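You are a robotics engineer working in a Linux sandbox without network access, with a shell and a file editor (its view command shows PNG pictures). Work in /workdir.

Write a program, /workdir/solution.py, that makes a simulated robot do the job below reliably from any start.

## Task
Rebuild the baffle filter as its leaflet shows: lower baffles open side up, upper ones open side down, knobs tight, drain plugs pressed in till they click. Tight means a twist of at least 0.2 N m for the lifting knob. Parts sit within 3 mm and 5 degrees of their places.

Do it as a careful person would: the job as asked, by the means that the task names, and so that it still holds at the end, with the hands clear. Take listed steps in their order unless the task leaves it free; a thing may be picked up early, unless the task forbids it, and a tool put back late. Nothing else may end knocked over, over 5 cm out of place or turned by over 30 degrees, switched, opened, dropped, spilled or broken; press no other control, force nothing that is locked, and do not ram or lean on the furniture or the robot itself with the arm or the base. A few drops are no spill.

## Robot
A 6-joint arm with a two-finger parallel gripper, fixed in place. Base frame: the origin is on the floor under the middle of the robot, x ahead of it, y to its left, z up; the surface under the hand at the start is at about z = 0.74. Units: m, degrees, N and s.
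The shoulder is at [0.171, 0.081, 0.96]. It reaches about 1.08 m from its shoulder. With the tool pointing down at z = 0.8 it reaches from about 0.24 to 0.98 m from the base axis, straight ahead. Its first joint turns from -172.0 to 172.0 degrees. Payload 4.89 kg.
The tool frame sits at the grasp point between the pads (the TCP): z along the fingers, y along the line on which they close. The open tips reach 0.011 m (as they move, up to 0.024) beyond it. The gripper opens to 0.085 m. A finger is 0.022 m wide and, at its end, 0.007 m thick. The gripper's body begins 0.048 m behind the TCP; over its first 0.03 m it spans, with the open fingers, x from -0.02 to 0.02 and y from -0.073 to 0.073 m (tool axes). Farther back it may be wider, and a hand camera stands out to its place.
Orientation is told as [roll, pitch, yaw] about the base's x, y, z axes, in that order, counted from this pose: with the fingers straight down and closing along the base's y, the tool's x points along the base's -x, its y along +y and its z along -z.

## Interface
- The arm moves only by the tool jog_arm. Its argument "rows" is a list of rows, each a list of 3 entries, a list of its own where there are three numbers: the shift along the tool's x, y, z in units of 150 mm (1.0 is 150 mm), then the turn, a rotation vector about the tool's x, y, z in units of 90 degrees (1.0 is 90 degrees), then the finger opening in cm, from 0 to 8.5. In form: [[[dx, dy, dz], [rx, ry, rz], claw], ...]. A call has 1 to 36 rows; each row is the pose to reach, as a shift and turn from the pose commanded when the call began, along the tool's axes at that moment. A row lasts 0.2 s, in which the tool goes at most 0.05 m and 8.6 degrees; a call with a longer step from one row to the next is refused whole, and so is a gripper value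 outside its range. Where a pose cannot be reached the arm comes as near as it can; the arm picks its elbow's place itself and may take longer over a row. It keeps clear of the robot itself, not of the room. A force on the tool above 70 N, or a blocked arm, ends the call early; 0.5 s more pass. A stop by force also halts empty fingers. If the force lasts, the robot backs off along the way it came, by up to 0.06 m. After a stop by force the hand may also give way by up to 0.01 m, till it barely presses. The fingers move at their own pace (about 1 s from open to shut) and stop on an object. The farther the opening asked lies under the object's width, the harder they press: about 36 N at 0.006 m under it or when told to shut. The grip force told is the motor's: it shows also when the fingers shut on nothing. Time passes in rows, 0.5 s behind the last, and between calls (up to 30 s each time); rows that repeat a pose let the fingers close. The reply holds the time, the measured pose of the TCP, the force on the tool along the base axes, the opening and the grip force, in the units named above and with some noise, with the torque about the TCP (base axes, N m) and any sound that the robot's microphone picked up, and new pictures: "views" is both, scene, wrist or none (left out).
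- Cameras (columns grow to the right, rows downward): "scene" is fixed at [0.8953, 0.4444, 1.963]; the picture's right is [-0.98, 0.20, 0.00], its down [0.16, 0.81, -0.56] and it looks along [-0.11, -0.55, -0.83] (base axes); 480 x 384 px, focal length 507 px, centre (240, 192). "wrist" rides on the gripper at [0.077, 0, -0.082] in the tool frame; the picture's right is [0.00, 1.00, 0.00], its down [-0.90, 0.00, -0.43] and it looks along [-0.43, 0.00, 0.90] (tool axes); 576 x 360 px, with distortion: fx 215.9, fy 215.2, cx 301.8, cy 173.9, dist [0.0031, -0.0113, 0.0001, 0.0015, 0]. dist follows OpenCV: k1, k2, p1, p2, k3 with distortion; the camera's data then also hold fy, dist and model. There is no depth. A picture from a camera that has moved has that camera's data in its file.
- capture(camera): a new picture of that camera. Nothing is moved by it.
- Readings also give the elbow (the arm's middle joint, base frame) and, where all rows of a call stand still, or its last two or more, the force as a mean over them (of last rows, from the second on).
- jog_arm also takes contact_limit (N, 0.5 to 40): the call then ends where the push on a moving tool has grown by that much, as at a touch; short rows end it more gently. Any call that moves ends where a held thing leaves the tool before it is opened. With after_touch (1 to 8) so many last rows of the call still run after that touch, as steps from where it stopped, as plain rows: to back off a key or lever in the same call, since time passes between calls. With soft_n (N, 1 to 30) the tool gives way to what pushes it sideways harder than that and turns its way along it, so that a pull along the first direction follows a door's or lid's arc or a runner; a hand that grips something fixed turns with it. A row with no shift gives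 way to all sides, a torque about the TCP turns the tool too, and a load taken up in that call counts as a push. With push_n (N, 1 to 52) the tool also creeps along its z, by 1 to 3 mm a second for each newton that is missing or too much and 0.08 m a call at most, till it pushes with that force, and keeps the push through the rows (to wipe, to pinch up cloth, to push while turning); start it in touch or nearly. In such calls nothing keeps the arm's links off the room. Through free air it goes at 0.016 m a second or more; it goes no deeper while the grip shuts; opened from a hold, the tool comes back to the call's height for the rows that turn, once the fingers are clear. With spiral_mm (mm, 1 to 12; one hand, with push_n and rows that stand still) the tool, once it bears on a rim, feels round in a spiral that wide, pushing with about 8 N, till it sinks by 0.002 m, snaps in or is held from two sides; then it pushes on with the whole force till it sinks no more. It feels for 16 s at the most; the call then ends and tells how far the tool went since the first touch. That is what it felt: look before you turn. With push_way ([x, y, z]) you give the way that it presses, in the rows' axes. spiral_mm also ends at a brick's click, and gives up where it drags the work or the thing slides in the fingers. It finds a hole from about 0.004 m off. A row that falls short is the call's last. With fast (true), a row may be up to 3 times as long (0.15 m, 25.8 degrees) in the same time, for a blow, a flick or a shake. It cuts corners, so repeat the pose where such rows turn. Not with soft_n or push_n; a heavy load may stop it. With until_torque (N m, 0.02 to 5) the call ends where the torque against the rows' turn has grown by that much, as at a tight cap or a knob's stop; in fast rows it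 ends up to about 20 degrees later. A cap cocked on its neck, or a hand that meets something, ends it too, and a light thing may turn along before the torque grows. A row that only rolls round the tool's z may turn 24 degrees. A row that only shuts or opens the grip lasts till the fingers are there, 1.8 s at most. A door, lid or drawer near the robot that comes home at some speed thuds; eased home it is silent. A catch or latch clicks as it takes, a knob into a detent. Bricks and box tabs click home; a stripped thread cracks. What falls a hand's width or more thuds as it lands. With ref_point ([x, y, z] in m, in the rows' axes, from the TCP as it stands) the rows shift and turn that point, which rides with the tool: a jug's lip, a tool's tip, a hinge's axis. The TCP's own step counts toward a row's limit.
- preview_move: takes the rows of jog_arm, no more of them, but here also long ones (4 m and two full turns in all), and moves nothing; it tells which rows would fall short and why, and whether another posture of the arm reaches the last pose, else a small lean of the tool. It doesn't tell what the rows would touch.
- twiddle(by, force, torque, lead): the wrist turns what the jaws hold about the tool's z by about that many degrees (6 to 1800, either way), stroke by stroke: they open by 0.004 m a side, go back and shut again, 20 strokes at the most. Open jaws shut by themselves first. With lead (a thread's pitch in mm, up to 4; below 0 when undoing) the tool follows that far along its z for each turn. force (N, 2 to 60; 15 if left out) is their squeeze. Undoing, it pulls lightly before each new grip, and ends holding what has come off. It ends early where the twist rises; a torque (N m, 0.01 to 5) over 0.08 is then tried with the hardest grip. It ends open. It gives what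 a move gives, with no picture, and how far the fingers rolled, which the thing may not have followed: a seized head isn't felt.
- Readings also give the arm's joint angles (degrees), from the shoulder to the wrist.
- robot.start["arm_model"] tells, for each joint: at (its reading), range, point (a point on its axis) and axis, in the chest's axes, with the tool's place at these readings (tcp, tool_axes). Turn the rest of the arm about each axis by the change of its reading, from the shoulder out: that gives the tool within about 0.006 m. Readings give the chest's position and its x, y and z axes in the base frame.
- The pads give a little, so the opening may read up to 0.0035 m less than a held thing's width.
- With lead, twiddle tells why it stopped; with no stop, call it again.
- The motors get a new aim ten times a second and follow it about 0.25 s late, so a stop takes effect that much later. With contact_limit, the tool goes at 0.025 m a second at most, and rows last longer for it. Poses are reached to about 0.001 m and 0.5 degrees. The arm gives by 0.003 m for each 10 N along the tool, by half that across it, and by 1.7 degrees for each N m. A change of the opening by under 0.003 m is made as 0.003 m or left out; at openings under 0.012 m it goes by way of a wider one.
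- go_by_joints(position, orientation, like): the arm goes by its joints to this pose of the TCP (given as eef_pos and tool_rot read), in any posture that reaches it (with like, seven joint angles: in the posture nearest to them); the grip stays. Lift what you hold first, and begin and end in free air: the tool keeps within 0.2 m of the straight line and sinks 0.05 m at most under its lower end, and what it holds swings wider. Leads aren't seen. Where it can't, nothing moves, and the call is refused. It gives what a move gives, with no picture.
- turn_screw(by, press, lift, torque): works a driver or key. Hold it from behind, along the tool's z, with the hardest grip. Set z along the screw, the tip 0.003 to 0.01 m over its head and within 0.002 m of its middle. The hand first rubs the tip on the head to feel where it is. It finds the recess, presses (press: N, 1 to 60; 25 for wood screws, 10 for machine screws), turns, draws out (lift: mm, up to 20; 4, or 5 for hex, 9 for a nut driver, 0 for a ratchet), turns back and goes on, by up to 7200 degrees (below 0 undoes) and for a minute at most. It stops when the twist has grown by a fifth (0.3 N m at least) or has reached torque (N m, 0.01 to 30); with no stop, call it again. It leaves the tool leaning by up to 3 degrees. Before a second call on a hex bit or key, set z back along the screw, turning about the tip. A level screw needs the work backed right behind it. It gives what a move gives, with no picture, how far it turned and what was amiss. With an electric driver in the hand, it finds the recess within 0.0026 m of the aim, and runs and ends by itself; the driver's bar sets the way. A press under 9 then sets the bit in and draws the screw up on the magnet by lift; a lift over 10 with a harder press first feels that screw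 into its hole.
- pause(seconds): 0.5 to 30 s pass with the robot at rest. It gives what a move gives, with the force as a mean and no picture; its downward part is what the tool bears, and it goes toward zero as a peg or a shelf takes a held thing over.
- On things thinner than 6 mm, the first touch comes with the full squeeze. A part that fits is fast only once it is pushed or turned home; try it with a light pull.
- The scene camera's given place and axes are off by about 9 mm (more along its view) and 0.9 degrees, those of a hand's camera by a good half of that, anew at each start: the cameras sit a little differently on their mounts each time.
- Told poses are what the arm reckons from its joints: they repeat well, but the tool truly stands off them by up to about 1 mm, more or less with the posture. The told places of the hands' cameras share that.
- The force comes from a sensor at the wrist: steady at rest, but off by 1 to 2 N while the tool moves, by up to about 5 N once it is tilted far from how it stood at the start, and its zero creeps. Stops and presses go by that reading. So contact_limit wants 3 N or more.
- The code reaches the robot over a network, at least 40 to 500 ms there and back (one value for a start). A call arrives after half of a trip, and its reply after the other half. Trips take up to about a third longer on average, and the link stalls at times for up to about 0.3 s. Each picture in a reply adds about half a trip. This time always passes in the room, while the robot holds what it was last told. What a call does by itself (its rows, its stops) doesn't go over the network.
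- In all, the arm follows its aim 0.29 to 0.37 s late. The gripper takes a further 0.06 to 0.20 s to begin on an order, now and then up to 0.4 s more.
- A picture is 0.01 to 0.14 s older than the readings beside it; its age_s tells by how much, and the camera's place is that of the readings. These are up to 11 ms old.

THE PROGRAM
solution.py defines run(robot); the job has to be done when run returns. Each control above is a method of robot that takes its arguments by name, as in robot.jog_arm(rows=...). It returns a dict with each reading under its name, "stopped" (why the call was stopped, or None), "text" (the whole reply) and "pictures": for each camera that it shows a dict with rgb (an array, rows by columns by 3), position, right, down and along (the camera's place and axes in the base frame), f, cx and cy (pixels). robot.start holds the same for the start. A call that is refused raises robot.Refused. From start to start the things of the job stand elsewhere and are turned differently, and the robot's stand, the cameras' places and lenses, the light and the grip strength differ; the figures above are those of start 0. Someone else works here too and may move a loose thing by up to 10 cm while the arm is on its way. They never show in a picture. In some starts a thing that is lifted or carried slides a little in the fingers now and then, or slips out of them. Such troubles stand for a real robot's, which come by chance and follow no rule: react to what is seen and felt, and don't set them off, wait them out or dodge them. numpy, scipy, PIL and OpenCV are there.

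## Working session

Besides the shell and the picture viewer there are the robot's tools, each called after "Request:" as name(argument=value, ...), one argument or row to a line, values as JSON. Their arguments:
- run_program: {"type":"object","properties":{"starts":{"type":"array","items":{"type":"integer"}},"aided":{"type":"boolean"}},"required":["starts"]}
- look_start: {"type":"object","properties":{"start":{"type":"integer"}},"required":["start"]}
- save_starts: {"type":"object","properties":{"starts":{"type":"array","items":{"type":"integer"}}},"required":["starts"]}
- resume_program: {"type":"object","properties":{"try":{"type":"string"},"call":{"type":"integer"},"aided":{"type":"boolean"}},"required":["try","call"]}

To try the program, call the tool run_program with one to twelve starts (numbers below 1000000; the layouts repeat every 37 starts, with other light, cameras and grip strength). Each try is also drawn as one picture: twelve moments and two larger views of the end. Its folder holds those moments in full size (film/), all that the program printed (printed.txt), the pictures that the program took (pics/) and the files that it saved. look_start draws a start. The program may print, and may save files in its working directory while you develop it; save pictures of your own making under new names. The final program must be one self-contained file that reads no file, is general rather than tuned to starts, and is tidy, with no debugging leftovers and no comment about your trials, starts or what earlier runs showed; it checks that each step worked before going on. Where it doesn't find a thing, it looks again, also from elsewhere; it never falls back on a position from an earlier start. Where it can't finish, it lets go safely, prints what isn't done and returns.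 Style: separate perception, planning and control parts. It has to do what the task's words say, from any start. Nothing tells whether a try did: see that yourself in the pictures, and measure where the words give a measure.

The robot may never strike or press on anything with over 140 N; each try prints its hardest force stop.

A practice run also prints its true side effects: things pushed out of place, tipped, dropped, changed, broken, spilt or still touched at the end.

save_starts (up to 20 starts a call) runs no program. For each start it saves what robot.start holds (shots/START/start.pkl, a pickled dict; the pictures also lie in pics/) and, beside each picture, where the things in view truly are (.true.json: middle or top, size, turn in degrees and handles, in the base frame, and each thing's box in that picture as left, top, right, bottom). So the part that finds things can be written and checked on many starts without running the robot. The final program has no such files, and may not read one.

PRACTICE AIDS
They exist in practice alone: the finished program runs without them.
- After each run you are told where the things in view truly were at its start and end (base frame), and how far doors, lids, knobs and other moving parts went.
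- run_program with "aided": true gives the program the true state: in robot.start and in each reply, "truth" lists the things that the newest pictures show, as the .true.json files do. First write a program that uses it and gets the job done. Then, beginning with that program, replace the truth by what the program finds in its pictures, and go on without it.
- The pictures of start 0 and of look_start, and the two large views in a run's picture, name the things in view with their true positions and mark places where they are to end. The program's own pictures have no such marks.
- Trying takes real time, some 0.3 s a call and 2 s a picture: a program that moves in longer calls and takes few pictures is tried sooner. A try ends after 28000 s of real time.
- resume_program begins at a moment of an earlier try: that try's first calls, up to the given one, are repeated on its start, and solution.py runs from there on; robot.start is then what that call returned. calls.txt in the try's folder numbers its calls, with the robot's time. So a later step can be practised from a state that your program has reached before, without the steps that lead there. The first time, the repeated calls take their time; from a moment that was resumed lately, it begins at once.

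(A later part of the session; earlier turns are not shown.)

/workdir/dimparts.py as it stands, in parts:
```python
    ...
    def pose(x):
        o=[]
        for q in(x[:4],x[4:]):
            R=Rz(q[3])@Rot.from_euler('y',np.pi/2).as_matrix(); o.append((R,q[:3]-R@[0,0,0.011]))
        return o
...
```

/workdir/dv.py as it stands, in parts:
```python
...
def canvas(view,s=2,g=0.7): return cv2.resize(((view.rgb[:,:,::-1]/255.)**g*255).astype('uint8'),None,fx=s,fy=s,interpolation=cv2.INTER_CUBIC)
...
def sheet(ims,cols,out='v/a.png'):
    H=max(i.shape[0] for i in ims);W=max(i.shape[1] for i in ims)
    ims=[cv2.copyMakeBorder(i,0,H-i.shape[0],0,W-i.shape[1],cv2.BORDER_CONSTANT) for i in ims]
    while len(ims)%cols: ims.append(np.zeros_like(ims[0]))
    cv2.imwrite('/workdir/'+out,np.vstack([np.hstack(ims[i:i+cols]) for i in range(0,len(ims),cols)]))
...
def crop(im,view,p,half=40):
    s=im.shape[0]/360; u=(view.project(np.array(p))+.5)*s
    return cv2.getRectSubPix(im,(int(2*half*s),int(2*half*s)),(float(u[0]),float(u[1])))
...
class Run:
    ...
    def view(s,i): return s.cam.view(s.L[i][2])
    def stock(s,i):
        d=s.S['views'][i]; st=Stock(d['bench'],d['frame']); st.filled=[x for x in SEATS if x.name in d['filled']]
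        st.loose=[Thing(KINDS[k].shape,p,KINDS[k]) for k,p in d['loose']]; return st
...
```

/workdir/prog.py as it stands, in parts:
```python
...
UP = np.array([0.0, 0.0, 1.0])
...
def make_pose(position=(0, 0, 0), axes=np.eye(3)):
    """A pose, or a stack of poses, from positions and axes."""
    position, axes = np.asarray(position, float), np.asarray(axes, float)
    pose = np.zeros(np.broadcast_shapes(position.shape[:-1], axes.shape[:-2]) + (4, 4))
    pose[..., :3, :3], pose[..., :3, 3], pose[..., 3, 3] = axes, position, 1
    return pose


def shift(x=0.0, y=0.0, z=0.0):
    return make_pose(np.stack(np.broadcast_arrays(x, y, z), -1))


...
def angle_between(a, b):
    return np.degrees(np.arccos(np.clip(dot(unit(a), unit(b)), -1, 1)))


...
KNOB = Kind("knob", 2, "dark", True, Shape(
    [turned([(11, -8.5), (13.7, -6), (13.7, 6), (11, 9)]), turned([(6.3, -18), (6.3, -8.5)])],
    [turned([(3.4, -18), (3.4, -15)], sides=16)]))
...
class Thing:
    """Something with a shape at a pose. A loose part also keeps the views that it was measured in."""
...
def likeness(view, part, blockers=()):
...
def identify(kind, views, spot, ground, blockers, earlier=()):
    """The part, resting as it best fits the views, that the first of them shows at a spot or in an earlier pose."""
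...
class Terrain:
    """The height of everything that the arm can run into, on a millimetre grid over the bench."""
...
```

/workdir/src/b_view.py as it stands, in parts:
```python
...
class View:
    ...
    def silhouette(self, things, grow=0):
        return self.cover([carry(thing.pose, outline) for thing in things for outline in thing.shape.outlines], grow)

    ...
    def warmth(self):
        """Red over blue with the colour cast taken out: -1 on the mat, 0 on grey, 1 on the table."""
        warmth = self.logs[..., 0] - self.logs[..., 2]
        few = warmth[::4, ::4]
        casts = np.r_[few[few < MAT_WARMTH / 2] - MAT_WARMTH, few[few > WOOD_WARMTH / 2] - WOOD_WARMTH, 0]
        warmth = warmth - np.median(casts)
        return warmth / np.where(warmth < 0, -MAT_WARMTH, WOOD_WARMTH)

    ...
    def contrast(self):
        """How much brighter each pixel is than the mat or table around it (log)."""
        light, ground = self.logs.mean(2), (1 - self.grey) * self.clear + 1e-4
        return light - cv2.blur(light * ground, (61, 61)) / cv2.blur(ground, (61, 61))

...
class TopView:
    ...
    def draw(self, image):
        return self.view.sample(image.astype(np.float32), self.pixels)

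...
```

Request:
run_program(
  starts=[240,223,225,228,230,233,244,248,252,256,246,236],
)

```text
start 240: the program ran to its end; ended at 632 s after 241 calls; force stops 0; side effects: none; picture: runs/028_start240/film.png
truly, at the start (base frame, m): baffle middle [0.535, 0.395, 0.757], turned 0.0 degrees; baffle middle [0.595, 0.395, 0.757], turned 0.0 degrees; baffle middle [0.655, 0.395, 0.757], turned 0.0 degrees; baffle middle [0.715, 0.395, 0.757], turned 0.0 degrees; baffle middle [0.774, 0.333, 0.757], turned 180.0 degrees; baffle middle [0.835, 0.395, 0.757], turned 0.0 degrees; baffle middle [0.535, -0.205, 0.757], turned -180.0 degrees; baffle middle [0.595, -0.205, 0.757], turned -180.0 degrees; baffle middle [0.655, -0.205, 0.757], turned -180.0 degrees; baffle middle [0.715, -0.205, 0.757], turned -180.0 degrees; baffle middle [0.775, -0.205, 0.757], turned -180.0 degrees; keeper bar middle [0.769, 0.095, 0.755], turned -90.0 degrees; keeper bar middle [0.831, 0.095, 0.755], turned 90.0 degrees; lifting knob middle [0.833, -0.13, 0.763], turned -90.0 degrees; lifting knob middle [0.825, -0.274, 0.764], turned 110.0 degrees; drain plug middle [0.676, -0.319, 0.758], turned -170.0 degrees
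truly, at the end (base frame, m): baffle middle [0.619, -0.02, 0.763], turned -90.0 degrees; baffle middle [0.62, 0.026, 0.763], turned -90.0 degrees; baffle middle [0.62, 0.073, 0.763], turned 90.0 degrees; baffle middle [0.62, 0.119, 0.763], turned -90.0 degrees; baffle middle [0.619, 0.164, 0.763], turned 90.0 degrees; baffle middle [0.619, 0.21, 0.763], turned -90.0 degrees; baffle middle [0.62, 0.004, 0.771], turned -90.0 degrees; baffle middle [0.62, 0.049, 0.771], turned -90.0 degrees; baffle middle [0.62, 0.095, 0.771], turned -90.0 degrees; baffle middle [0.619, 0.141, 0.771], turned -90.0 degrees; baffle middle [0.619, 0.188, 0.771], turned -90.0 degrees; keeper bar middle [0.534, 0.095, 0.783], turned -90.0 degrees; keeper bar middle [0.706, 0.095, 0.783], turned 90.0 degrees; lifting knob middle [0.525, 0.095, 0.802], turned -107.0 degrees; lifting knob middle [0.713, 0.095, 0.802], turned 104.0 degrees; drain plug middle [0.619, 0.243, 0.774], turned -166.0 degrees
lower baffle 3: the jaws missed the baffle
lower baffle 3: the baffle is not as it was seen
The filter is rebuilt.

start 223: the program ran to its end; ended at 673 s after 230 calls; force stops 0; side effects: none; picture: runs/028_start223/film.png
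truly, at the start (base frame, m): baffle middle [0.663, -0.132, 0.757], turned -31.0 degrees; baffle middle [0.735, -0.177, 0.757], turned -45.0 degrees; baffle middle [0.778, -0.219, 0.757], turned -45.0 degrees; baffle middle [0.82, -0.262, 0.757], turned -45.0 degrees; baffle middle [0.863, -0.304, 0.757], turned -45.0 degrees; baffle middle [0.943, -0.357, 0.756], turned -18.0 degrees; baffle middle [0.269, -0.559, 0.757], turned 135.0 degrees; baffle middle [0.311, -0.601, 0.757], turned 135.0 degrees; baffle middle [0.354, -0.643, 0.757], turned 135.0 degrees; baffle middle [0.396, -0.686, 0.757], turned 135.0 degrees; baffle middle [0.438, -0.728, 0.757], turned 135.0 degrees; keeper bar middle [0.646, -0.512, 0.755], turned -135.0 degrees; keeper bar middle [0.691, -0.533, 0.755], turned 45.0 degrees; lifting knob middle [0.55, -0.642, 0.763], turned -159.0 degrees; lifting knob middle [0.395, -0.854, 0.763], turned 72.0 degrees
truly, at the end (base frame, m): baffle middle [0.459, -0.487, 0.763], turned -135.0 degrees; baffle middle [0.492, -0.455, 0.763], turned -135.0 degrees; baffle middle [0.524, -0.423, 0.763], turned 45.0 degrees; baffle middle [0.557, -0.39, 0.763], turned -135.0 degrees; baffle middle [0.59, -0.357, 0.763], turned -135.0 degrees; baffle middle [0.621, -0.325, 0.763], turned 45.0 degrees; baffle middle [0.475, -0.472, 0.771], turned -135.0 degrees; baffle middle [0.508, -0.439, 0.771], turned -135.0 degrees; baffle middle [0.54, -0.407, 0.771], turned -135.0 degrees; baffle middle [0.573, -0.374, 0.771], turned -135.0 degrees; baffle middle [0.605, -0.341, 0.771], turned -135.0 degrees; keeper bar middle [0.601, -0.467, 0.783], turned 45.0 degrees; keeper bar middle [0.479, -0.345, 0.783], turned -135.0 degrees; lifting knob middle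 [0.474, -0.339, 0.802], turned 171.0 degrees; lifting knob middle [0.607, -0.472, 0.802], turned 62.0 degrees; drain plug middle [0.436, -0.51, 0.774], turned 137.0 degrees
The filter is rebuilt.

start 225: the program ran to its end; ended at 642 s after 228 calls; force stops 0; side effects: none; picture: runs/028_start225/film.png
truly, at the start (base frame, m): baffle middle [0.745, -0.112, 0.757], turned -10.0 degrees; baffle middle [0.806, -0.177, 0.757], turned -45.0 degrees; baffle middle [0.849, -0.219, 0.757], turned -45.0 degrees; baffle middle [0.891, -0.262, 0.757], turned -45.0 degrees; baffle middle [0.933, -0.304, 0.757], turned -45.0 degrees; baffle middle [1.027, -0.334, 0.757], turned -27.0 degrees; baffle middle [0.339, -0.559, 0.757], turned 135.0 degrees; baffle middle [0.382, -0.601, 0.757], turned 135.0 degrees; baffle middle [0.424, -0.643, 0.757], turned 135.0 degrees; baffle middle [0.467, -0.686, 0.757], turned 135.0 degrees; baffle middle [0.509, -0.728, 0.757], turned 135.0 degrees; keeper bar middle [0.717, -0.512, 0.755], turned -135.0 degrees; keeper bar middle [0.761, -0.556, 0.755], turned 45.0 degrees; lifting knob middle [0.626, -0.658, 0.763], turned 101.0 degrees; lifting knob middle [0.306, -0.685, 0.763], turned -142.0 degrees; drain plug middle [0.327, -0.738, 0.758], turned 172.0 degrees
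truly, at the end (base frame, m): baffle middle [0.53, -0.488, 0.763], turned -135.0 degrees; baffle middle [0.563, -0.455, 0.763], turned 45.0 degrees; baffle middle [0.595, -0.423, 0.763], turned -135.0 degrees; baffle middle [0.627, -0.39, 0.763], turned -135.0 degrees; baffle middle [0.66, -0.358, 0.763], turned 45.0 degrees; baffle middle [0.693, -0.325, 0.763], turned 45.0 degrees; baffle middle [0.546, -0.471, 0.771], turned -135.0 degrees; baffle middle [0.579, -0.439, 0.771], turned -135.0 degrees; baffle middle [0.611, -0.406, 0.771], turned -135.0 degrees; baffle middle [0.644, -0.374, 0.771], turned -135.0 degrees; baffle middle [0.676, -0.341, 0.771], turned -135.0 degrees; keeper bar middle [0.55, -0.346, 0.783], turned -135.0 degrees; keeper bar middle [0.672, -0.467, 0.783], turned 45.0 degrees; lifting knob middle [0.677, -0.472, 0.802], turned 84.0 degrees; lifting knob middle [0.544, -0.34, 0.802], turned -130.0 degrees; drain plug middle [0.715, -0.302, 0.774], turned -65.0 degrees
lower baffle 4: stopped in row 11: the held thing left the tool; the commanded pose is now the measured one
The filter is rebuilt.

start 228: the program ran to its end; ended at 688 s after 244 calls; force stops 0; side effects: none; picture: runs/028_start228/film.png
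truly, at the start (base frame, m): baffle middle [0.731, -0.044, 0.754], turned -45.0 degrees; baffle middle [0.771, -0.141, 0.757], turned -45.0 degrees; baffle middle [0.813, -0.184, 0.757], turned -45.0 degrees; baffle middle [0.856, -0.226, 0.757], turned -45.0 degrees; baffle middle [0.898, -0.269, 0.757], turned -45.0 degrees; baffle middle [0.94, -0.311, 0.757], turned -45.0 degrees; baffle middle [0.304, -0.523, 0.757], turned 135.0 degrees; baffle middle [0.346, -0.566, 0.757], turned 135.0 degrees; baffle middle [0.389, -0.608, 0.757], turned 135.0 degrees; baffle middle [0.431, -0.651, 0.757], turned 135.0 degrees; baffle middle [0.474, -0.693, 0.757], turned 135.0 degrees; keeper bar middle [0.705, -0.453, 0.755], turned -138.0 degrees; keeper bar middle [0.726, -0.521, 0.755], turned 45.0 degrees; lifting knob middle [0.568, -0.681, 0.763], turned -135.0 degrees; lifting knob middle [0.478, -0.872, 0.753], turned -87.0 degrees; drain plug middle [0.322, -0.711, 0.758], turned -63.0 degrees
truly, at the end (base frame, m): baffle middle [0.495, -0.452, 0.763], turned -135.0 degrees; baffle middle [0.527, -0.42, 0.763], turned 45.0 degrees; baffle middle [0.56, -0.387, 0.763], turned -135.0 degrees; baffle middle [0.592, -0.355, 0.763], turned -135.0 degrees; baffle middle [0.625, -0.322, 0.763], turned -135.0 degrees; baffle middle [0.657, -0.289, 0.763], turned -135.0 degrees; baffle middle [0.511, -0.436, 0.771], turned -135.0 degrees; baffle middle [0.543, -0.403, 0.771], turned -135.0 degrees; baffle middle [0.577, -0.371, 0.771], turned -135.0 degrees; baffle middle [0.609, -0.339, 0.771], turned -135.0 degrees; baffle middle [0.641, -0.306, 0.771], turned -135.0 degrees; keeper bar middle [0.515, -0.31, 0.783], turned -135.0 degrees; keeper bar middle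 [0.637, -0.432, 0.783], turned 45.0 degrees; lifting knob middle [0.509, -0.304, 0.802], turned -144.0 degrees; lifting knob middle [0.642, -0.437, 0.802], turned -162.0 degrees; drain plug middle [0.68, -0.266, 0.774], turned -25.0 degrees
The filter is rebuilt.

start 230: the program ran to its end; ended at 673 s after 257 calls; force stops 0; side effects: none; picture: runs/028_start230/film.png
truly, at the start (base frame, m): baffle middle [0.485, 0.445, 0.757], turned 0.0 degrees; baffle middle [0.545, 0.445, 0.757], turned 0.0 degrees; baffle middle [0.605, 0.445, 0.757], turned 0.0 degrees; baffle middle [0.657, 0.502, 0.757], turned -174.0 degrees; baffle middle [0.725, 0.445, 0.757], turned 0.0 degrees; baffle middle [0.785, 0.445, 0.757], turned 0.0 degrees; baffle middle [0.485, -0.155, 0.757], turned -180.0 degrees; baffle middle [0.545, -0.155, 0.757], turned -180.0 degrees; baffle middle [0.605, -0.155, 0.757], turned -180.0 degrees; baffle middle [0.665, -0.155, 0.757], turned -180.0 degrees; baffle middle [0.725, -0.155, 0.757], turned -180.0 degrees; keeper bar middle [0.719, 0.145, 0.755], turned -90.0 degrees; keeper bar middle [0.781, 0.145, 0.755], turned 90.0 degrees; lifting knob middle [0.725, -0.037, 0.763], turned -10.0 degrees; lifting knob middle [0.822, -0.366, 0.753], turned -23.0 degrees; drain plug middle [0.61, -0.283, 0.758], turned -19.0 degrees
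truly, at the end (base frame, m): baffle middle [0.569, 0.03, 0.763], turned -90.0 degrees; baffle middle [0.569, 0.076, 0.763], turned 90.0 degrees; baffle middle [0.57, 0.123, 0.763], turned -90.0 degrees; baffle middle [0.569, 0.261, 0.763], turned -90.0 degrees; baffle middle [0.57, 0.168, 0.763], turned -90.0 degrees; baffle middle [0.57, 0.215, 0.763], turned -90.0 degrees; baffle middle [0.569, 0.053, 0.771], turned -90.0 degrees; baffle middle [0.57, 0.099, 0.771], turned -90.0 degrees; baffle middle [0.57, 0.145, 0.771], turned -90.0 degrees; baffle middle [0.57, 0.191, 0.771], turned -90.0 degrees; baffle middle [0.57, 0.237, 0.771], turned -90.0 degrees; keeper bar middle [0.483, 0.145, 0.783], turned -90.0 degrees; keeper bar middle [0.656, 0.145, 0.783], turned 90.0 degrees; lifting knob middle [0.475, 0.145, 0.802], turned -16.0 degrees; lifting knob middle [0.663, 0.145, 0.802], turned -54.0 degrees; drain plug middle [0.569, -0.002, 0.774], turned 75.0 degrees
lower baffle 3: the jaws missed the baffle
lower baffle 3: the baffle is not as it was seen
The filter is rebuilt.

start 233: the program ran to its end; ended at 671 s after 242 calls; force stops 0; side effects: none; picture: runs/028_start233/film.png
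truly, at the start (base frame, m): baffle middle [0.513, 0.526, 0.757], turned -175.0 degrees; baffle middle [0.595, 0.445, 0.757], turned 0.0 degrees; baffle middle [0.655, 0.445, 0.757], turned 0.0 degrees; baffle middle [0.715, 0.445, 0.757], turned 0.0 degrees; baffle middle [0.775, 0.445, 0.757], turned 0.0 degrees; baffle middle [0.878, 0.484, 0.755], turned 152.0 degrees; baffle middle [0.535, -0.155, 0.757], turned -180.0 degrees; baffle middle [0.595, -0.155, 0.757], turned -180.0 degrees; baffle middle [0.655, -0.155, 0.757], turned -180.0 degrees; baffle middle [0.715, -0.155, 0.757], turned -180.0 degrees; baffle middle [0.775, -0.155, 0.757], turned -180.0 degrees; keeper bar middle [0.769, 0.145, 0.755], turned -90.0 degrees; keeper bar middle [0.831, 0.145, 0.755], turned 90.0 degrees; lifting knob middle [0.838, -0.029, 0.763], turned -96.0 degrees; lifting knob middle [0.917, -0.145, 0.753], turned -98.0 degrees; drain plug middle [0.797, -0.291, 0.758], turned 176.0 degrees
truly, at the end (base frame, m): baffle middle [0.618, 0.031, 0.763], turned 90.0 degrees; baffle middle [0.619, 0.076, 0.763], turned 90.0 degrees; baffle middle [0.619, 0.122, 0.763], turned -90.0 degrees; baffle middle [0.619, 0.168, 0.763], turned -90.0 degrees; baffle middle [0.619, 0.214, 0.763], turned -90.0 degrees; baffle middle [0.618, 0.26, 0.763], turned 90.0 degrees; baffle middle [0.619, 0.053, 0.771], turned -90.0 degrees; baffle middle [0.619, 0.099, 0.771], turned -90.0 degrees; baffle middle [0.619, 0.145, 0.771], turned -90.0 degrees; baffle middle [0.619, 0.191, 0.771], turned -90.0 degrees; baffle middle [0.619, 0.237, 0.771], turned -90.0 degrees; keeper bar middle [0.532, 0.144, 0.783], turned -90.0 degrees; keeper bar middle [0.705, 0.145, 0.783], turned 90.0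 degrees; lifting knob middle [0.524, 0.145, 0.802], turned -105.0 degrees; lifting knob middle [0.712, 0.145, 0.802], turned 125.0 degrees; drain plug middle [0.618, 0.293, 0.774], turned -74.0 degrees
The filter is rebuilt.

start 244: the program ran to its end; ended at 771 s after 272 calls; force stops 0; side effects: none; picture: runs/028_start244/film.png
truly, at the start (base frame, m): baffle middle [0.764, -0.134, 0.757], turned -45.0 degrees; baffle middle [0.777, -0.202, 0.757], turned -48.0 degrees; baffle middle [0.849, -0.219, 0.757], turned -45.0 degrees; baffle middle [0.952, -0.184, 0.757], turned 138.0 degrees; baffle middle [0.988, -0.24, 0.757], turned 138.0 degrees; baffle middle [0.976, -0.346, 0.757], turned -45.0 degrees; baffle middle [0.339, -0.559, 0.757], turned 135.0 degrees; baffle middle [0.382, -0.601, 0.757], turned 135.0 degrees; baffle middle [0.424, -0.643, 0.757], turned 135.0 degrees; baffle middle [0.467, -0.686, 0.757], turned 135.0 degrees; baffle middle [0.509, -0.728, 0.757], turned 135.0 degrees; keeper bar middle [0.717, -0.512, 0.755], turned -135.0 degrees; keeper bar middle [0.761, -0.556, 0.755], turned 45.0 degrees; lifting knob middle [0.637, -0.674, 0.763], turned -94.0 degrees; lifting knob middle [0.306, -0.804, 0.753], turned -10.0 degrees; drain plug middle [0.396, -0.823, 0.751], turned -92.0 degrees
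truly, at the end (base frame, m): baffle middle [0.53, -0.487, 0.763], turned -135.0 degrees; baffle middle [0.563, -0.455, 0.763], turned 45.0 degrees; baffle middle [0.595, -0.423, 0.763], turned -135.0 degrees; baffle middle [0.693, -0.324, 0.763], turned 45.0 degrees; baffle middle [0.628, -0.39, 0.763], turned 45.0 degrees; baffle middle [0.661, -0.357, 0.763], turned -135.0 degrees; baffle middle [0.546, -0.471, 0.771], turned -135.0 degrees; baffle middle [0.578, -0.438, 0.771], turned -135.0 degrees; baffle middle [0.612, -0.407, 0.771], turned -135.0 degrees; baffle middle [0.644, -0.374, 0.771], turned -135.0 degrees; baffle middle [0.677, -0.342, 0.771], turned -135.0 degrees; keeper bar middle [0.551, -0.345, 0.783], turned -135.0 degrees; keeper bar middle [0.672, -0.467, 0.783], turned 45.0 degrees; lifting knob middle [0.545, -0.339, 0.802], turned -109.0 degrees; lifting knob middle [0.678, -0.472, 0.802], turned 122.0 degrees; drain plug middle [0.507, -0.51, 0.774], turned 15.0 degrees
lower baffle 5: the jaws missed the baffle
lower baffle 5: the baffle is not as it was seen
drain plug 1: the drain plug cannot be seated as it is held
The filter is rebuilt.

start 248: the program ran to its end; ended at 692 s after 254 calls; force stops 0; side effects: none; picture: runs/028_start248/film.png
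truly, at the start (base frame, m): baffle middle [0.535, 0.395, 0.757], turned 0.0 degrees; baffle middle [0.595, 0.395, 0.757], turned 0.0 degrees; baffle middle [0.655, 0.395, 0.757], turned 0.0 degrees; baffle middle [0.715, 0.395, 0.757], turned 0.0 degrees; baffle middle [0.782, 0.335, 0.757], turned 3.0 degrees; baffle middle [0.88, 0.522, 0.753], turned 17.0 degrees; baffle middle [0.535, -0.205, 0.757], turned -180.0 degrees; baffle middle [0.595, -0.205, 0.757], turned -180.0 degrees; baffle middle [0.655, -0.205, 0.757], turned -180.0 degrees; baffle middle [0.715, -0.205, 0.757], turned -180.0 degrees; baffle middle [0.775, -0.205, 0.757], turned -180.0 degrees; keeper bar middle [0.763, 0.051, 0.755], turned 95.0 degrees; keeper bar middle [0.831, 0.095, 0.755], turned 90.0 degrees; lifting knob middle [0.833, -0.13, 0.763], turned -90.0 degrees; lifting knob middle [0.877, -0.219, 0.753], turned 31.0 degrees; drain plug middle [0.881, -0.167, 0.748], turned 111.0 degrees
truly, at the end (base frame, m): baffle middle [0.62, -0.02, 0.763], turned -90.0 degrees; baffle middle [0.619, 0.026, 0.763], turned -90.0 degrees; baffle middle [0.619, 0.073, 0.763], turned 90.0 degrees; baffle middle [0.619, 0.119, 0.763], turned -90.0 degrees; baffle middle [0.619, 0.164, 0.763], turned -90.0 degrees; baffle middle [0.62, 0.211, 0.763], turned 90.0 degrees; baffle middle [0.62, 0.004, 0.771], turned -90.0 degrees; baffle middle [0.619, 0.049, 0.771], turned -90.0 degrees; baffle middle [0.62, 0.096, 0.771], turned -90.0 degrees; baffle middle [0.62, 0.142, 0.771], turned -90.0 degrees; baffle middle [0.619, 0.188, 0.771], turned -90.0 degrees; keeper bar middle [0.533, 0.096, 0.783], turned -90.0 degrees; keeper bar middle [0.706, 0.095, 0.783], turned 90.0 degrees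; lifting knob middle [0.525, 0.095, 0.802], turned -166.0 degrees; lifting knob middle [0.713, 0.095, 0.802], turned 20.0 degrees; drain plug middle [0.619, 0.243, 0.774], turned -115.0 degrees
drain plug 2: the drain plug cannot be seated as it is held
The filter is rebuilt.

start 252: the program ran to its end; ended at 716 s after 248 calls; force stops 0; side effects: none; picture: runs/028_start252/film.png
truly, at the start (base frame, m): baffle middle [0.707, -0.066, 0.755], turned -66.0 degrees; baffle middle [0.7, -0.212, 0.757], turned -45.0 degrees; baffle middle [0.742, -0.255, 0.757], turned -45.0 degrees; baffle middle [0.785, -0.297, 0.757], turned -45.0 degrees; baffle middle [0.827, -0.339, 0.757], turned -45.0 degrees; baffle middle [0.907, -0.378, 0.757], turned 109.0 degrees; baffle middle [0.233, -0.594, 0.757], turned 135.0 degrees; baffle middle [0.276, -0.636, 0.757], turned 135.0 degrees; baffle middle [0.318, -0.679, 0.757], turned 135.0 degrees; baffle middle [0.361, -0.721, 0.757], turned 135.0 degrees; baffle middle [0.403, -0.764, 0.757], turned 135.0 degrees; keeper bar middle [0.568, -0.598, 0.755], turned -141.0 degrees; keeper bar middle [0.655, -0.591, 0.755], turned 45.0 degrees; lifting knob middle [0.52, -0.742, 0.763], turned -85.0 degrees; lifting knob middle [0.412, -0.902, 0.753], turned 10.0 degrees; drain plug middle [0.283, -0.814, 0.758], turned 93.0 degrees
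truly, at the end (base frame, m): baffle middle [0.587, -0.36, 0.763], turned -135.0 degrees; baffle middle [0.423, -0.523, 0.763], turned -135.0 degrees; baffle middle [0.455, -0.49, 0.763], turned -135.0 degrees; baffle middle [0.488, -0.458, 0.763], turned -135.0 degrees; baffle middle [0.522, -0.426, 0.763], turned 45.0 degrees; baffle middle [0.554, -0.392, 0.763], turned 45.0 degrees; baffle middle [0.44, -0.507, 0.771], turned -135.0 degrees; baffle middle [0.472, -0.474, 0.771], turned -135.0 degrees; baffle middle [0.505, -0.442, 0.771], turned -135.0 degrees; baffle middle [0.538, -0.409, 0.771], turned -135.0 degrees; baffle middle [0.57, -0.377, 0.771], turned -135.0 degrees; keeper bar middle [0.443, -0.381, 0.783], turned -135.0 degrees; keeper bar middle [0.566, -0.503, 0.783], turned 45.0 degrees; lifting knob middle [0.438, -0.375, 0.802], turned -112.0 degrees; lifting knob middle [0.571, -0.508, 0.802], turned -5.0 degrees; drain plug middle [0.4, -0.545, 0.774], turned 77.0 degrees
lower baffle 1: the jaws missed the baffle
lower baffle 1: the baffle is not as it was seen
The filter is rebuilt.

start 256: the program ran to its end; ended at 620 s after 234 calls; force stops 0; side effects: none; picture: runs/028_start256/film.png
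truly, at the start (base frame, m): baffle middle [0.728, -0.17, 0.757], turned -45.0 degrees; baffle middle [0.771, -0.212, 0.757], turned -45.0 degrees; baffle middle [0.813, -0.255, 0.757], turned -45.0 degrees; baffle middle [0.864, -0.277, 0.757], turned -39.0 degrees; baffle middle [0.898, -0.339, 0.757], turned -45.0 degrees; baffle middle [1.027, -0.335, 0.757], turned -63.0 degrees; baffle middle [0.304, -0.594, 0.757], turned 135.0 degrees; baffle middle [0.346, -0.636, 0.757], turned 135.0 degrees; baffle middle [0.389, -0.679, 0.757], turned 135.0 degrees; baffle middle [0.431, -0.721, 0.757], turned 135.0 degrees; baffle middle [0.474, -0.764, 0.757], turned 135.0 degrees; keeper bar middle [0.681, -0.547, 0.755], turned -135.0 degrees; keeper bar middle [0.726, -0.591, 0.755], turned 45.0 degrees; lifting knob middle [0.614, -0.712, 0.763], turned 108.0 degrees; lifting knob middle [0.408, -0.879, 0.763], turned 100.0 degrees; drain plug middle [0.353, -0.801, 0.758], turned 74.0 degrees
truly, at the end (base frame, m): baffle middle [0.495, -0.523, 0.763], turned -135.0 degrees; baffle middle [0.527, -0.49, 0.763], turned -135.0 degrees; baffle middle [0.56, -0.458, 0.763], turned 45.0 degrees; baffle middle [0.592, -0.425, 0.763], turned -135.0 degrees; baffle middle [0.624, -0.393, 0.763], turned -135.0 degrees; baffle middle [0.657, -0.361, 0.763], turned 45.0 degrees; baffle middle [0.511, -0.507, 0.771], turned -135.0 degrees; baffle middle [0.544, -0.474, 0.771], turned -135.0 degrees; baffle middle [0.576, -0.442, 0.771], turned -135.0 degrees; baffle middle [0.609, -0.409, 0.771], turned -135.0 degrees; baffle middle [0.641, -0.377, 0.771], turned -135.0 degrees; keeper bar middle [0.515, -0.381, 0.783], turned -135.0 degrees; keeper bar middle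 [0.637, -0.502, 0.783], turned 45.0 degrees; lifting knob middle [0.509, -0.375, 0.802], turned 80.0 degrees; lifting knob middle [0.642, -0.508, 0.802], turned 88.0 degrees; drain plug middle [0.472, -0.546, 0.774], turned 75.0 degrees
The filter is rebuilt.

start 246: the program ran to its end; ended at 583 s after 207 calls; force stops 0; side effects: none; picture: runs/028_start246/film.png
truly, at the start (base frame, m): baffle middle [0.786, -0.071, 0.757], turned -62.0 degrees; baffle middle [0.806, -0.177, 0.757], turned -45.0 degrees; baffle middle [0.886, -0.185, 0.757], turned 146.0 degrees; baffle middle [0.891, -0.262, 0.757], turned -45.0 degrees; baffle middle [0.933, -0.304, 0.757], turned -45.0 degrees; baffle middle [1.058, -0.326, 0.755], turned -88.0 degrees; baffle middle [0.339, -0.559, 0.757], turned 135.0 degrees; baffle middle [0.382, -0.601, 0.757], turned 135.0 degrees; baffle middle [0.424, -0.643, 0.757], turned 135.0 degrees; baffle middle [0.467, -0.686, 0.757], turned 135.0 degrees; baffle middle [0.509, -0.728, 0.757], turned 135.0 degrees; keeper bar middle [0.727, -0.494, 0.755], turned 50.0 degrees; keeper bar middle [0.761, -0.556, 0.755], turned 45.0 degrees; lifting knob middle [0.612, -0.607, 0.763], turned -29.0 degrees; lifting knob middle [0.549, -0.832, 0.753], turned 69.0 degrees; drain plug middle [0.509, -0.878, 0.748], turned 28.0 degrees
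truly, at the end (base frame, m): baffle middle [0.53, -0.488, 0.763], turned -135.0 degrees; baffle middle [0.563, -0.455, 0.763], turned 45.0 degrees; baffle middle [0.595, -0.423, 0.763], turned 45.0 degrees; baffle middle [0.628, -0.39, 0.763], turned -135.0 degrees; baffle middle [0.66, -0.358, 0.763], turned -135.0 degrees; baffle middle [0.692, -0.324, 0.763], turned -135.0 degrees; baffle middle [0.546, -0.472, 0.771], turned -135.0 degrees; baffle middle [0.578, -0.439, 0.771], turned -135.0 degrees; baffle middle [0.612, -0.407, 0.771], turned -135.0 degrees; baffle middle [0.644, -0.374, 0.771], turned -135.0 degrees; baffle middle [0.676, -0.342, 0.771], turned -135.0 degrees; keeper bar middle [0.55, -0.344, 0.783], turned -135.0 degrees; keeper bar middle [0.672, -0.467, 0.783], turned 45.0 degrees; lifting knob middle [0.612, -0.607, 0.763], turned -29.0 degrees; drain plug middle [0.509, -0.878, 0.748], turned 28.0 degrees; drain plug middle [0.373, -0.758, 0.758], turned 136.0 degrees
lower baffle 5: the jaws missed the baffle
knob 2: the knob is not as it was seen
knob 2: the knob is not as it was seen
knob 2: the knob is not as it was seen
knob 2: the knob is not as it was seen
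knob 2: the knob is not as it was seen
knob 2: the knob is not as it was seen
knob 2: the knob is not as it was seen
knob 2: the knob is not as it was seen
knob 2: the knob is not as it was seen
Stopped: dev limit.
Not done: knob 2, drain plug 1, drain plug 2.

start 236: the program ran to its end; ended at 657 s after 233 calls; force stops 0; side effects: none; picture: runs/028_start236/film.png
truly, at the start (base frame, m): baffle middle [0.496, 0.429, 0.755], turned -159.0 degrees; baffle middle [0.595, 0.445, 0.757], turned 0.0 degrees; baffle middle [0.655, 0.445, 0.757], turned 0.0 degrees; baffle middle [0.715, 0.445, 0.757], turned 0.0 degrees; baffle middle [0.775, 0.445, 0.757], turned 0.0 degrees; baffle middle [0.873, 0.497, 0.754], turned -180.0 degrees; baffle middle [0.535, -0.155, 0.757], turned -180.0 degrees; baffle middle [0.595, -0.155, 0.757], turned -180.0 degrees; baffle middle [0.655, -0.155, 0.757], turned -180.0 degrees; baffle middle [0.715, -0.155, 0.757], turned -180.0 degrees; baffle middle [0.775, -0.155, 0.757], turned -180.0 degrees; keeper bar middle [0.769, 0.145, 0.755], turned -90.0 degrees; keeper bar middle [0.831, 0.145, 0.755], turned 90.0 degrees; lifting knob middle [0.833, -0.08, 0.763], turned -90.0 degrees; lifting knob middle [0.876, -0.237, 0.753], turned 80.0 degrees; drain plug middle [0.58, -0.265, 0.758], turned -157.0 degrees
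truly, at the end (base frame, m): baffle middle [0.619, 0.03, 0.763], turned 90.0 degrees; baffle middle [0.62, 0.076, 0.763], turned 90.0 degrees; baffle middle [0.619, 0.122, 0.763], turned -90.0 degrees; baffle middle [0.62, 0.168, 0.763], turned -90.0 degrees; baffle middle [0.62, 0.213, 0.763], turned -90.0 degrees; baffle middle [0.619, 0.26, 0.763], turned -90.0 degrees; baffle middle [0.62, 0.053, 0.771], turned 90.0 degrees; baffle middle [0.62, 0.099, 0.771], turned -90.0 degrees; baffle middle [0.62, 0.145, 0.771], turned -90.0 degrees; baffle middle [0.62, 0.191, 0.771], turned -90.0 degrees; baffle middle [0.62, 0.237, 0.771], turned -90.0 degrees; keeper bar middle [0.533, 0.145, 0.783], turned -90.0 degrees; keeper bar middle [0.705, 0.145, 0.783], turned 90.0 degrees; lifting knob middle [0.525, 0.145, 0.802], turned -101.0 degrees; lifting knob middle [0.713, 0.145, 0.802], turned 68.0 degrees; drain plug middle [0.619, 0.293, 0.774], turned -87.0 degrees
The filter is rebuilt.
```

```bash
cd /workdir; head -1 runs/028_start246/trace.txt; tail -32 runs/028_start246/trace.txt | cut -c1-220; grep -h bear_down runs/028_*/trace.txt | cut -c1-100
```

```text
8/27 survey keeper[728, -494, 755]/0 keeper[761, -556, 755]/0 knob[613, -607, 768]/0 baffle[891, -261, 757]/0 baffle[934, -304, 757]/0 baffle[886, -184, 757]/0 baffle[807, -177, 757]/0 baffle[1059, -327, 755]/6 baffle[787, -72, 757]/0 baffle[340, -559, 757]/180 baffle[467, -686, 757]/180 baffle[382, -602, 757]/180 baffle[424, -644, 757]/180 baffle[510, -729, 757]/180 knob[549, -832, 758]/1 drain [507, -875, 748]/92 drain [376, -755, 758]/90 frame [611.3, -406.2, 750.1] 45.04 in bench [-65.6, 0.7, 0.1]
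191/540 approach RAISED Setback the knob is not as it was seen
193/545 frame True d -0.1,0.2,0 r 0,0,0 [0.78 0.78]
193/545 frame True d 0,0,0 r 0,0,0 [0.78 0.78]
193/545 shows_seated False d -0.7,0.8,-1.3 r -0.3,-0.6,0 e0.29 c0.05
193/545 shows_seated False d 0,1.1,2.2 r 0,-0.6,0 e0.29 c0.06
193/545 inspect knob[613, -607, 768]/0
194/548 approach RAISED Setback the knob is not as it was seen
196/553 frame True d 0.1,-0.2,0 r 0,0,0 [0.77 0.77]
196/553 frame True d 0,0,0 r 0,0,0 [0.77 0.77]
196/553 shows_seated False d -0.6,0.6,-1.2 r -0.4,-0.1,0 e0.30 c0.08
196/553 shows_seated False d 0,0.9,2.3 r 0.1,-0.6,0.1 e0.28 c0.08
196/553 inspect knob[613, -607, 768]/0
197/556 approach RAISED Setback the knob is not as it was seen
199/560 frame True d 0.1,0,0 r 0,0,0 [0.77 0.77]
199/560 frame True d 0,0,0 r 0,0,0 [0.77 0.77]
199/560 shows_seated False d -0.5,0.5,-0.6 r -0.1,0,0 e0.29 c0.07
199/560 shows_seated False d -0.1,0.9,2.0 r -0.2,-0.2,0 e0.30 c0.08
199/560 inspect knob[613, -607, 768]/0
200/563 approach RAISED Setback the knob is not as it was seen
202/568 frame True d -0.1,0,0 r 0,0,0 [0.75 0.75]
202/568 frame True d 0,0,0 r 0,0,0 [0.75 0.75]
202/568 shows_seated False d -0.4,0.5,-1.1 r 0,0.6,0 e0.29 c0.06
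202/568 shows_seated False d 0,1.0,2.1 r -0.5,-1.0,0 e0.29 c0.06
202/568 inspect knob[613, -607, 768]/0
203/571 approach RAISED Setback the knob is not as it was seen
205/575 frame True d 0,0,0 r 0,0,0 [0.76 0.76]
205/575 frame True d 0,0,0 r 0,0,0 [0.76 0.76]
205/575 shows_seated False d -0.3,0.5,-0.3 r 0.3,-1.0,0 e0.27 c0.05
205/575 shows_seated False d -0.1,0.8,1.9 r -0.4,-0.6,0 e0.27 c0.07
205/575 inspect knob[613, -607, 768]/0
206/579 approach RAISED Setback the knob is not as it was seen
207/582 end
205/597 bear_down 42 h 0.1 F -8.2,3.6,35.8 
227/668 bear_down 42 h 0.0 F -0.9,7.3,38.2 
204/574 bear_down 42 h 0.2 F -11.7,7.2,35.5 
225/636 bear_down 42 h 0.3 F -5.6,7.1,36.7 
219/605 bear_down 42 h 0.5 F -7.9,7.4,38.0 
241/682 bear_down 42 h 0.4 F -2.3,8.1,39.1 
234/614 bear_down 42 h -0.3 F -4.9,-3.1,37.1 
254/668 bear_down 42 h -0.4 F -12.1,4.0,41.6 
220/603 bear_down 42 h 0.5 F -7.1,-9.1,36.8 
239/666 bear_down 42 h 0.3 F -9.3,1.5,39.4 
208/572 bear_down 42 h 0.3 F -7.5,-5.7,36.4 
230/651 bear_down 42 h 0.5 F -8.8,4.7,41.1 
216/562 bear_down 42 h 0.2 F -10.4,-1.7,40.0 
238/627 bear_down 42 h 0.1 F -12.6,5.3,39.1 
248/701 bear_down 42 h 0.3 F -8.3,6.6,35.2 
269/765 bear_down 42 h -0.1 F -5.0,5.8,35.1 
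219/597 bear_down 42 h -0.1 F -6.7,-5.0,37.1 
251/687 bear_down 42 h -0.1 F -11.4,0.1,39.3 
223/638 bear_down 42 h -0.3 F -6.8,7.2,37.1 
245/711 bear_down 42 h -0.1 F -3.2,9.8,37.2 
212/557 bear_down 42 h 0.2 F -4.8,3.9,34.0 
231/615 bear_down 42 h 0.5 F -8.6,12.7,36.2 
```

```bash
cd /workdir; export OMP_NUM_THREADS=1 OPENBLAS_NUM_THREADS=1; (time python3 replay.py 028_start246) 2>&1 | tail -5; cat > t17.py <<'E'
from dv import *
R=Run('028_start246')
ims=[]
ids=[i for i in sorted(R.S['views']) if i>175]; print(ids)
for i in (191,194,206,193):
    v=R.view(i); st=R.stock(i); p=[p for p in st.loose if p.kind is KNOB]
    k=Thing(KNOB.shape,shift(.6125,-.607,.768),KNOB)
    print(i,likeness(v,k,st.assembly), 'contrast',np.round(np.percentile(v.contrast[v.silhouette([k])],(10,50,90)),2),'warmth',np.round(np.percentile(v.warmth[v.silhouette([k])],(10,50,90)),2))
    f=identify(KNOB,[v],make_pose(k.position),Terrain(st.bench,st.assembly),st.assembly,[k.pose]); print('  ',f.position,angle_between(f.pose[:3,2],UP),likeness(v,f,st.assembly))
    im=canvas(v,5,0.7); ims.append(crop(im,v,k.position,40))
    im=canvas(v,5,0.7); draw(im,v,KNOB.shape,f.pose); ims.append(crop(im,v,k.position,40))
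sheet(ims,4)
E
python3 t17.py; sed -n '/^class View/,/^# Edge samples/p' src/b_view.py | sed -n 28,125p
```

```text
028_start246 207 208 78

real	1m37.511s
user	1m36.822s
sys	0m0.882s
[176, 177, 178, 179, 181, 182, 184, 185, 187, 188, 190, 191, 193, 194, 196, 197, 199, 200, 202, 203, 205, 206]
191 Likeness(score=np.float64(31.344039747948656), edges=np.float64(0.7995639411478243), colour=np.float64(0.42634358257945637)) contrast [-1.07  0.34  0.85] warmth [-1.13 -0.14 -0.11]
   [ 0.6127 -0.6069  0.7683] 0.08718009293184557 Likeness(score=np.float64(31.60303673192065), edges=np.float64(0.8189273073522338), colour=np.float64(0.4262441805356055))
194 Likeness(score=np.float64(23.211883055368933), edges=np.float64(0.7339142986884655), colour=np.float64(0.4061018661126688)) contrast [-1.15  0.35  0.87] warmth [-1.21 -0.14 -0.11]
   [ 0.613  -0.6068  0.7682] 0.10866961815305298 Likeness(score=np.float64(30.039786799442417), edges=np.float64(0.8212006022681088), colour=np.float64(0.4115019529021112))
206 Likeness(score=np.float64(29.60925642877217), edges=np.float64(0.7880357639705824), colour=np.float64(0.4114116005924363)) contrast [-1.13  0.38  0.88] warmth [-1.27 -0.14 -0.11]
   [ 0.6128 -0.6067  0.7682] 0.12227791744227696 Likeness(score=np.float64(29.5771936003758), edges=np.float64(0.8179383913826968), colour=np.float64(0.408939362572698))
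193 Likeness(score=np.float64(71.81914621759489), edges=np.float64(0.8875408360176195), colour=np.float64(0.8481778735014448)) contrast [-0.85 -0.54 -0.28] warmth [-0.89 -0.14 -0.09]
   [ 0.6126 -0.6067  0.768 ] 0.03161482148874379 Likeness(score=np.float64(74.32846111007548), edges=np.float64(0.9283061908746756), colour=np.float64(0.8480041352210262))
        u = x * gain + 2 * p1 * x * y * inner / np.maximum(r2, 1e-12) + p2 * (inner + 2 * np.minimum(x * x, 3.5))
        v = y * gain + 2 * p2 * x * y * inner / np.maximum(r2, 1e-12) + p1 * (inner + 2 * np.minimum(y * y, 3.5))
        return np.clip(np.stack([u, v], -1) * self.focal + self.centre, -5000, 5000)

    def sample(self, image, pixels):
        """An image of this view's size, read at a table of pixels."""
        pixels = pixels.astype(np.float32)
        return cv2.remap(image, pixels[..., 0], pixels[..., 1], cv2.INTER_LINEAR)

    def shows(self, pixels):
        """Which pixels lie inside the picture and clear of the hand."""
        return self.sample(self.clear, pixels[None])[0] > 0.99 if len(pixels) else np.zeros(0, bool)

    def without(self, things):
        """The same view, with the edges of these things marked as taken so that no other thing is matched to them."""
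        taken = np.zeros(self.taken.shape, np.uint8)
        for thing in things:
            _, pixels, along = edges_in_sight(self, thing.shape, thing.pose, [other for other in things if other is not thing])
            strokes = np.round(np.stack([pixels - 4 * along, pixels + 4 * along], 1) * 8).astype(np.int32)
            cv2.polylines(taken, list(strokes), False, 1, thickness=2, shift=3)
        view = copy(self)
        view.taken = taken.astype(np.float32)
        return view

    def cover(self, solids, grow=0):
        """The mask of convex solids, each given by points on it."""
        mask = np.zeros(self.rgb.shape[:2], np.uint8)
        for points in solids:
            points = points[(points - self.eye) @ self.camera[:3, 2] > 5 * MM]
            if len(points) > 2:
                hull = cv2.convexHull(np.round(self.project(points) * 8).astype(np.int32))
                cv2.fillConvexPoly(mask, hull, 1, shift=3)
        disc = cv2.getStructuringElement(cv2.MORPH_ELLIPSE, (2 * grow + 1, 2 * grow + 1))
        return cv2.dilate(mask, disc) > 0

    def silhouette(self, things, grow=0):
        return self.cover([carry(thing.pose, outline) for thing in things for outline in thing.shape.outlines], grow)

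    @cached_property
    def clear(self):
        clear = np.zeros(self.rgb.shape[:2], np.float32)
        clear[3:-3, 3:-3] = 1
        if self.hand is not None:
            clear[self.silhouette([self.hand], self.hand_margin)] = 0
        return clear

    @cached_property
    def smooth(self):
        """The picture on a scale that gives dark and bright edges a like weight."""
        return 10 * np.sqrt(cv2.GaussianBlur(self.rgb.astype(np.float32), (0, 0), 0.7) + 10)

    @cached_property
    def grain(self):
        slope = np.linalg.norm(self.smooth[:, 1:] - self.smooth[:, :-1], axis=2)
        return float(np.median(slope))

    @cached_property
    def slopes(self):
        """Products xx, 2xy and yy of the picture's slopes, in units of its grain."""
        x, y = (cv2.Sobel(self.smooth, -1, *order, scale=1 / 8 / self.grain) for order in ((1, 0), (0, 1)))
        return np.dstack([dot(x, x), 2 * dot(x, y), dot(y, y)])

    @cached_property
    def logs(self):
        return np.log(cv2.GaussianBlur(self.rgb.astype(np.float32), (0, 0), 0.9) + 6)

    @cached_property
    def warmth(self):
        """Red over blue with the colour cast taken out: -1 on the mat, 0 on grey, 1 on the table."""
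        warmth = self.logs[..., 0] - self.logs[..., 2]
        few = warmth[::4, ::4]
        casts = np.r_[few[few < MAT_WARMTH / 2] - MAT_WARMTH, few[few > WOOD_WARMTH / 2] - WOOD_WARMTH, 0]
        warmth = warmth - np.median(casts)
        return warmth / np.where(warmth < 0, -MAT_WARMTH, WOOD_WARMTH)

    @cached_property
    def grey(self):
        """How surely each pixel is neither mat nor table (0 to 1)."""
        return np.clip((0.7 - np.abs(self.warmth)) / 0.35, 0, 1)

    @cached_property
    def red(self):
        """How surely each pixel is red (0 to 1)."""
        red, green, blue = self.logs.transpose(2, 0, 1)
        return np.clip((red - green - np.abs(green - blue) - 0.15) / 0.3, 0, 1)

    @cached_property
    def contrast(self):
        """How much brighter each pixel is than the mat or table around it (log)."""
        light, ground = self.logs.mean(2), (1 - self.grey) * self.clear + 1e-4
        return light - cv2.blur(light * ground, (61, 61)) / cv2.blur(ground, (61, 61))

    @cached_property
    def solid_grey(self):
        """Grey without the thin seam between mat and table."""
        return cv2.morphologyEx(self.grey, cv2.MORPH_OPEN, np.ones((5, 5), np.uint8))

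    @cached_property
```

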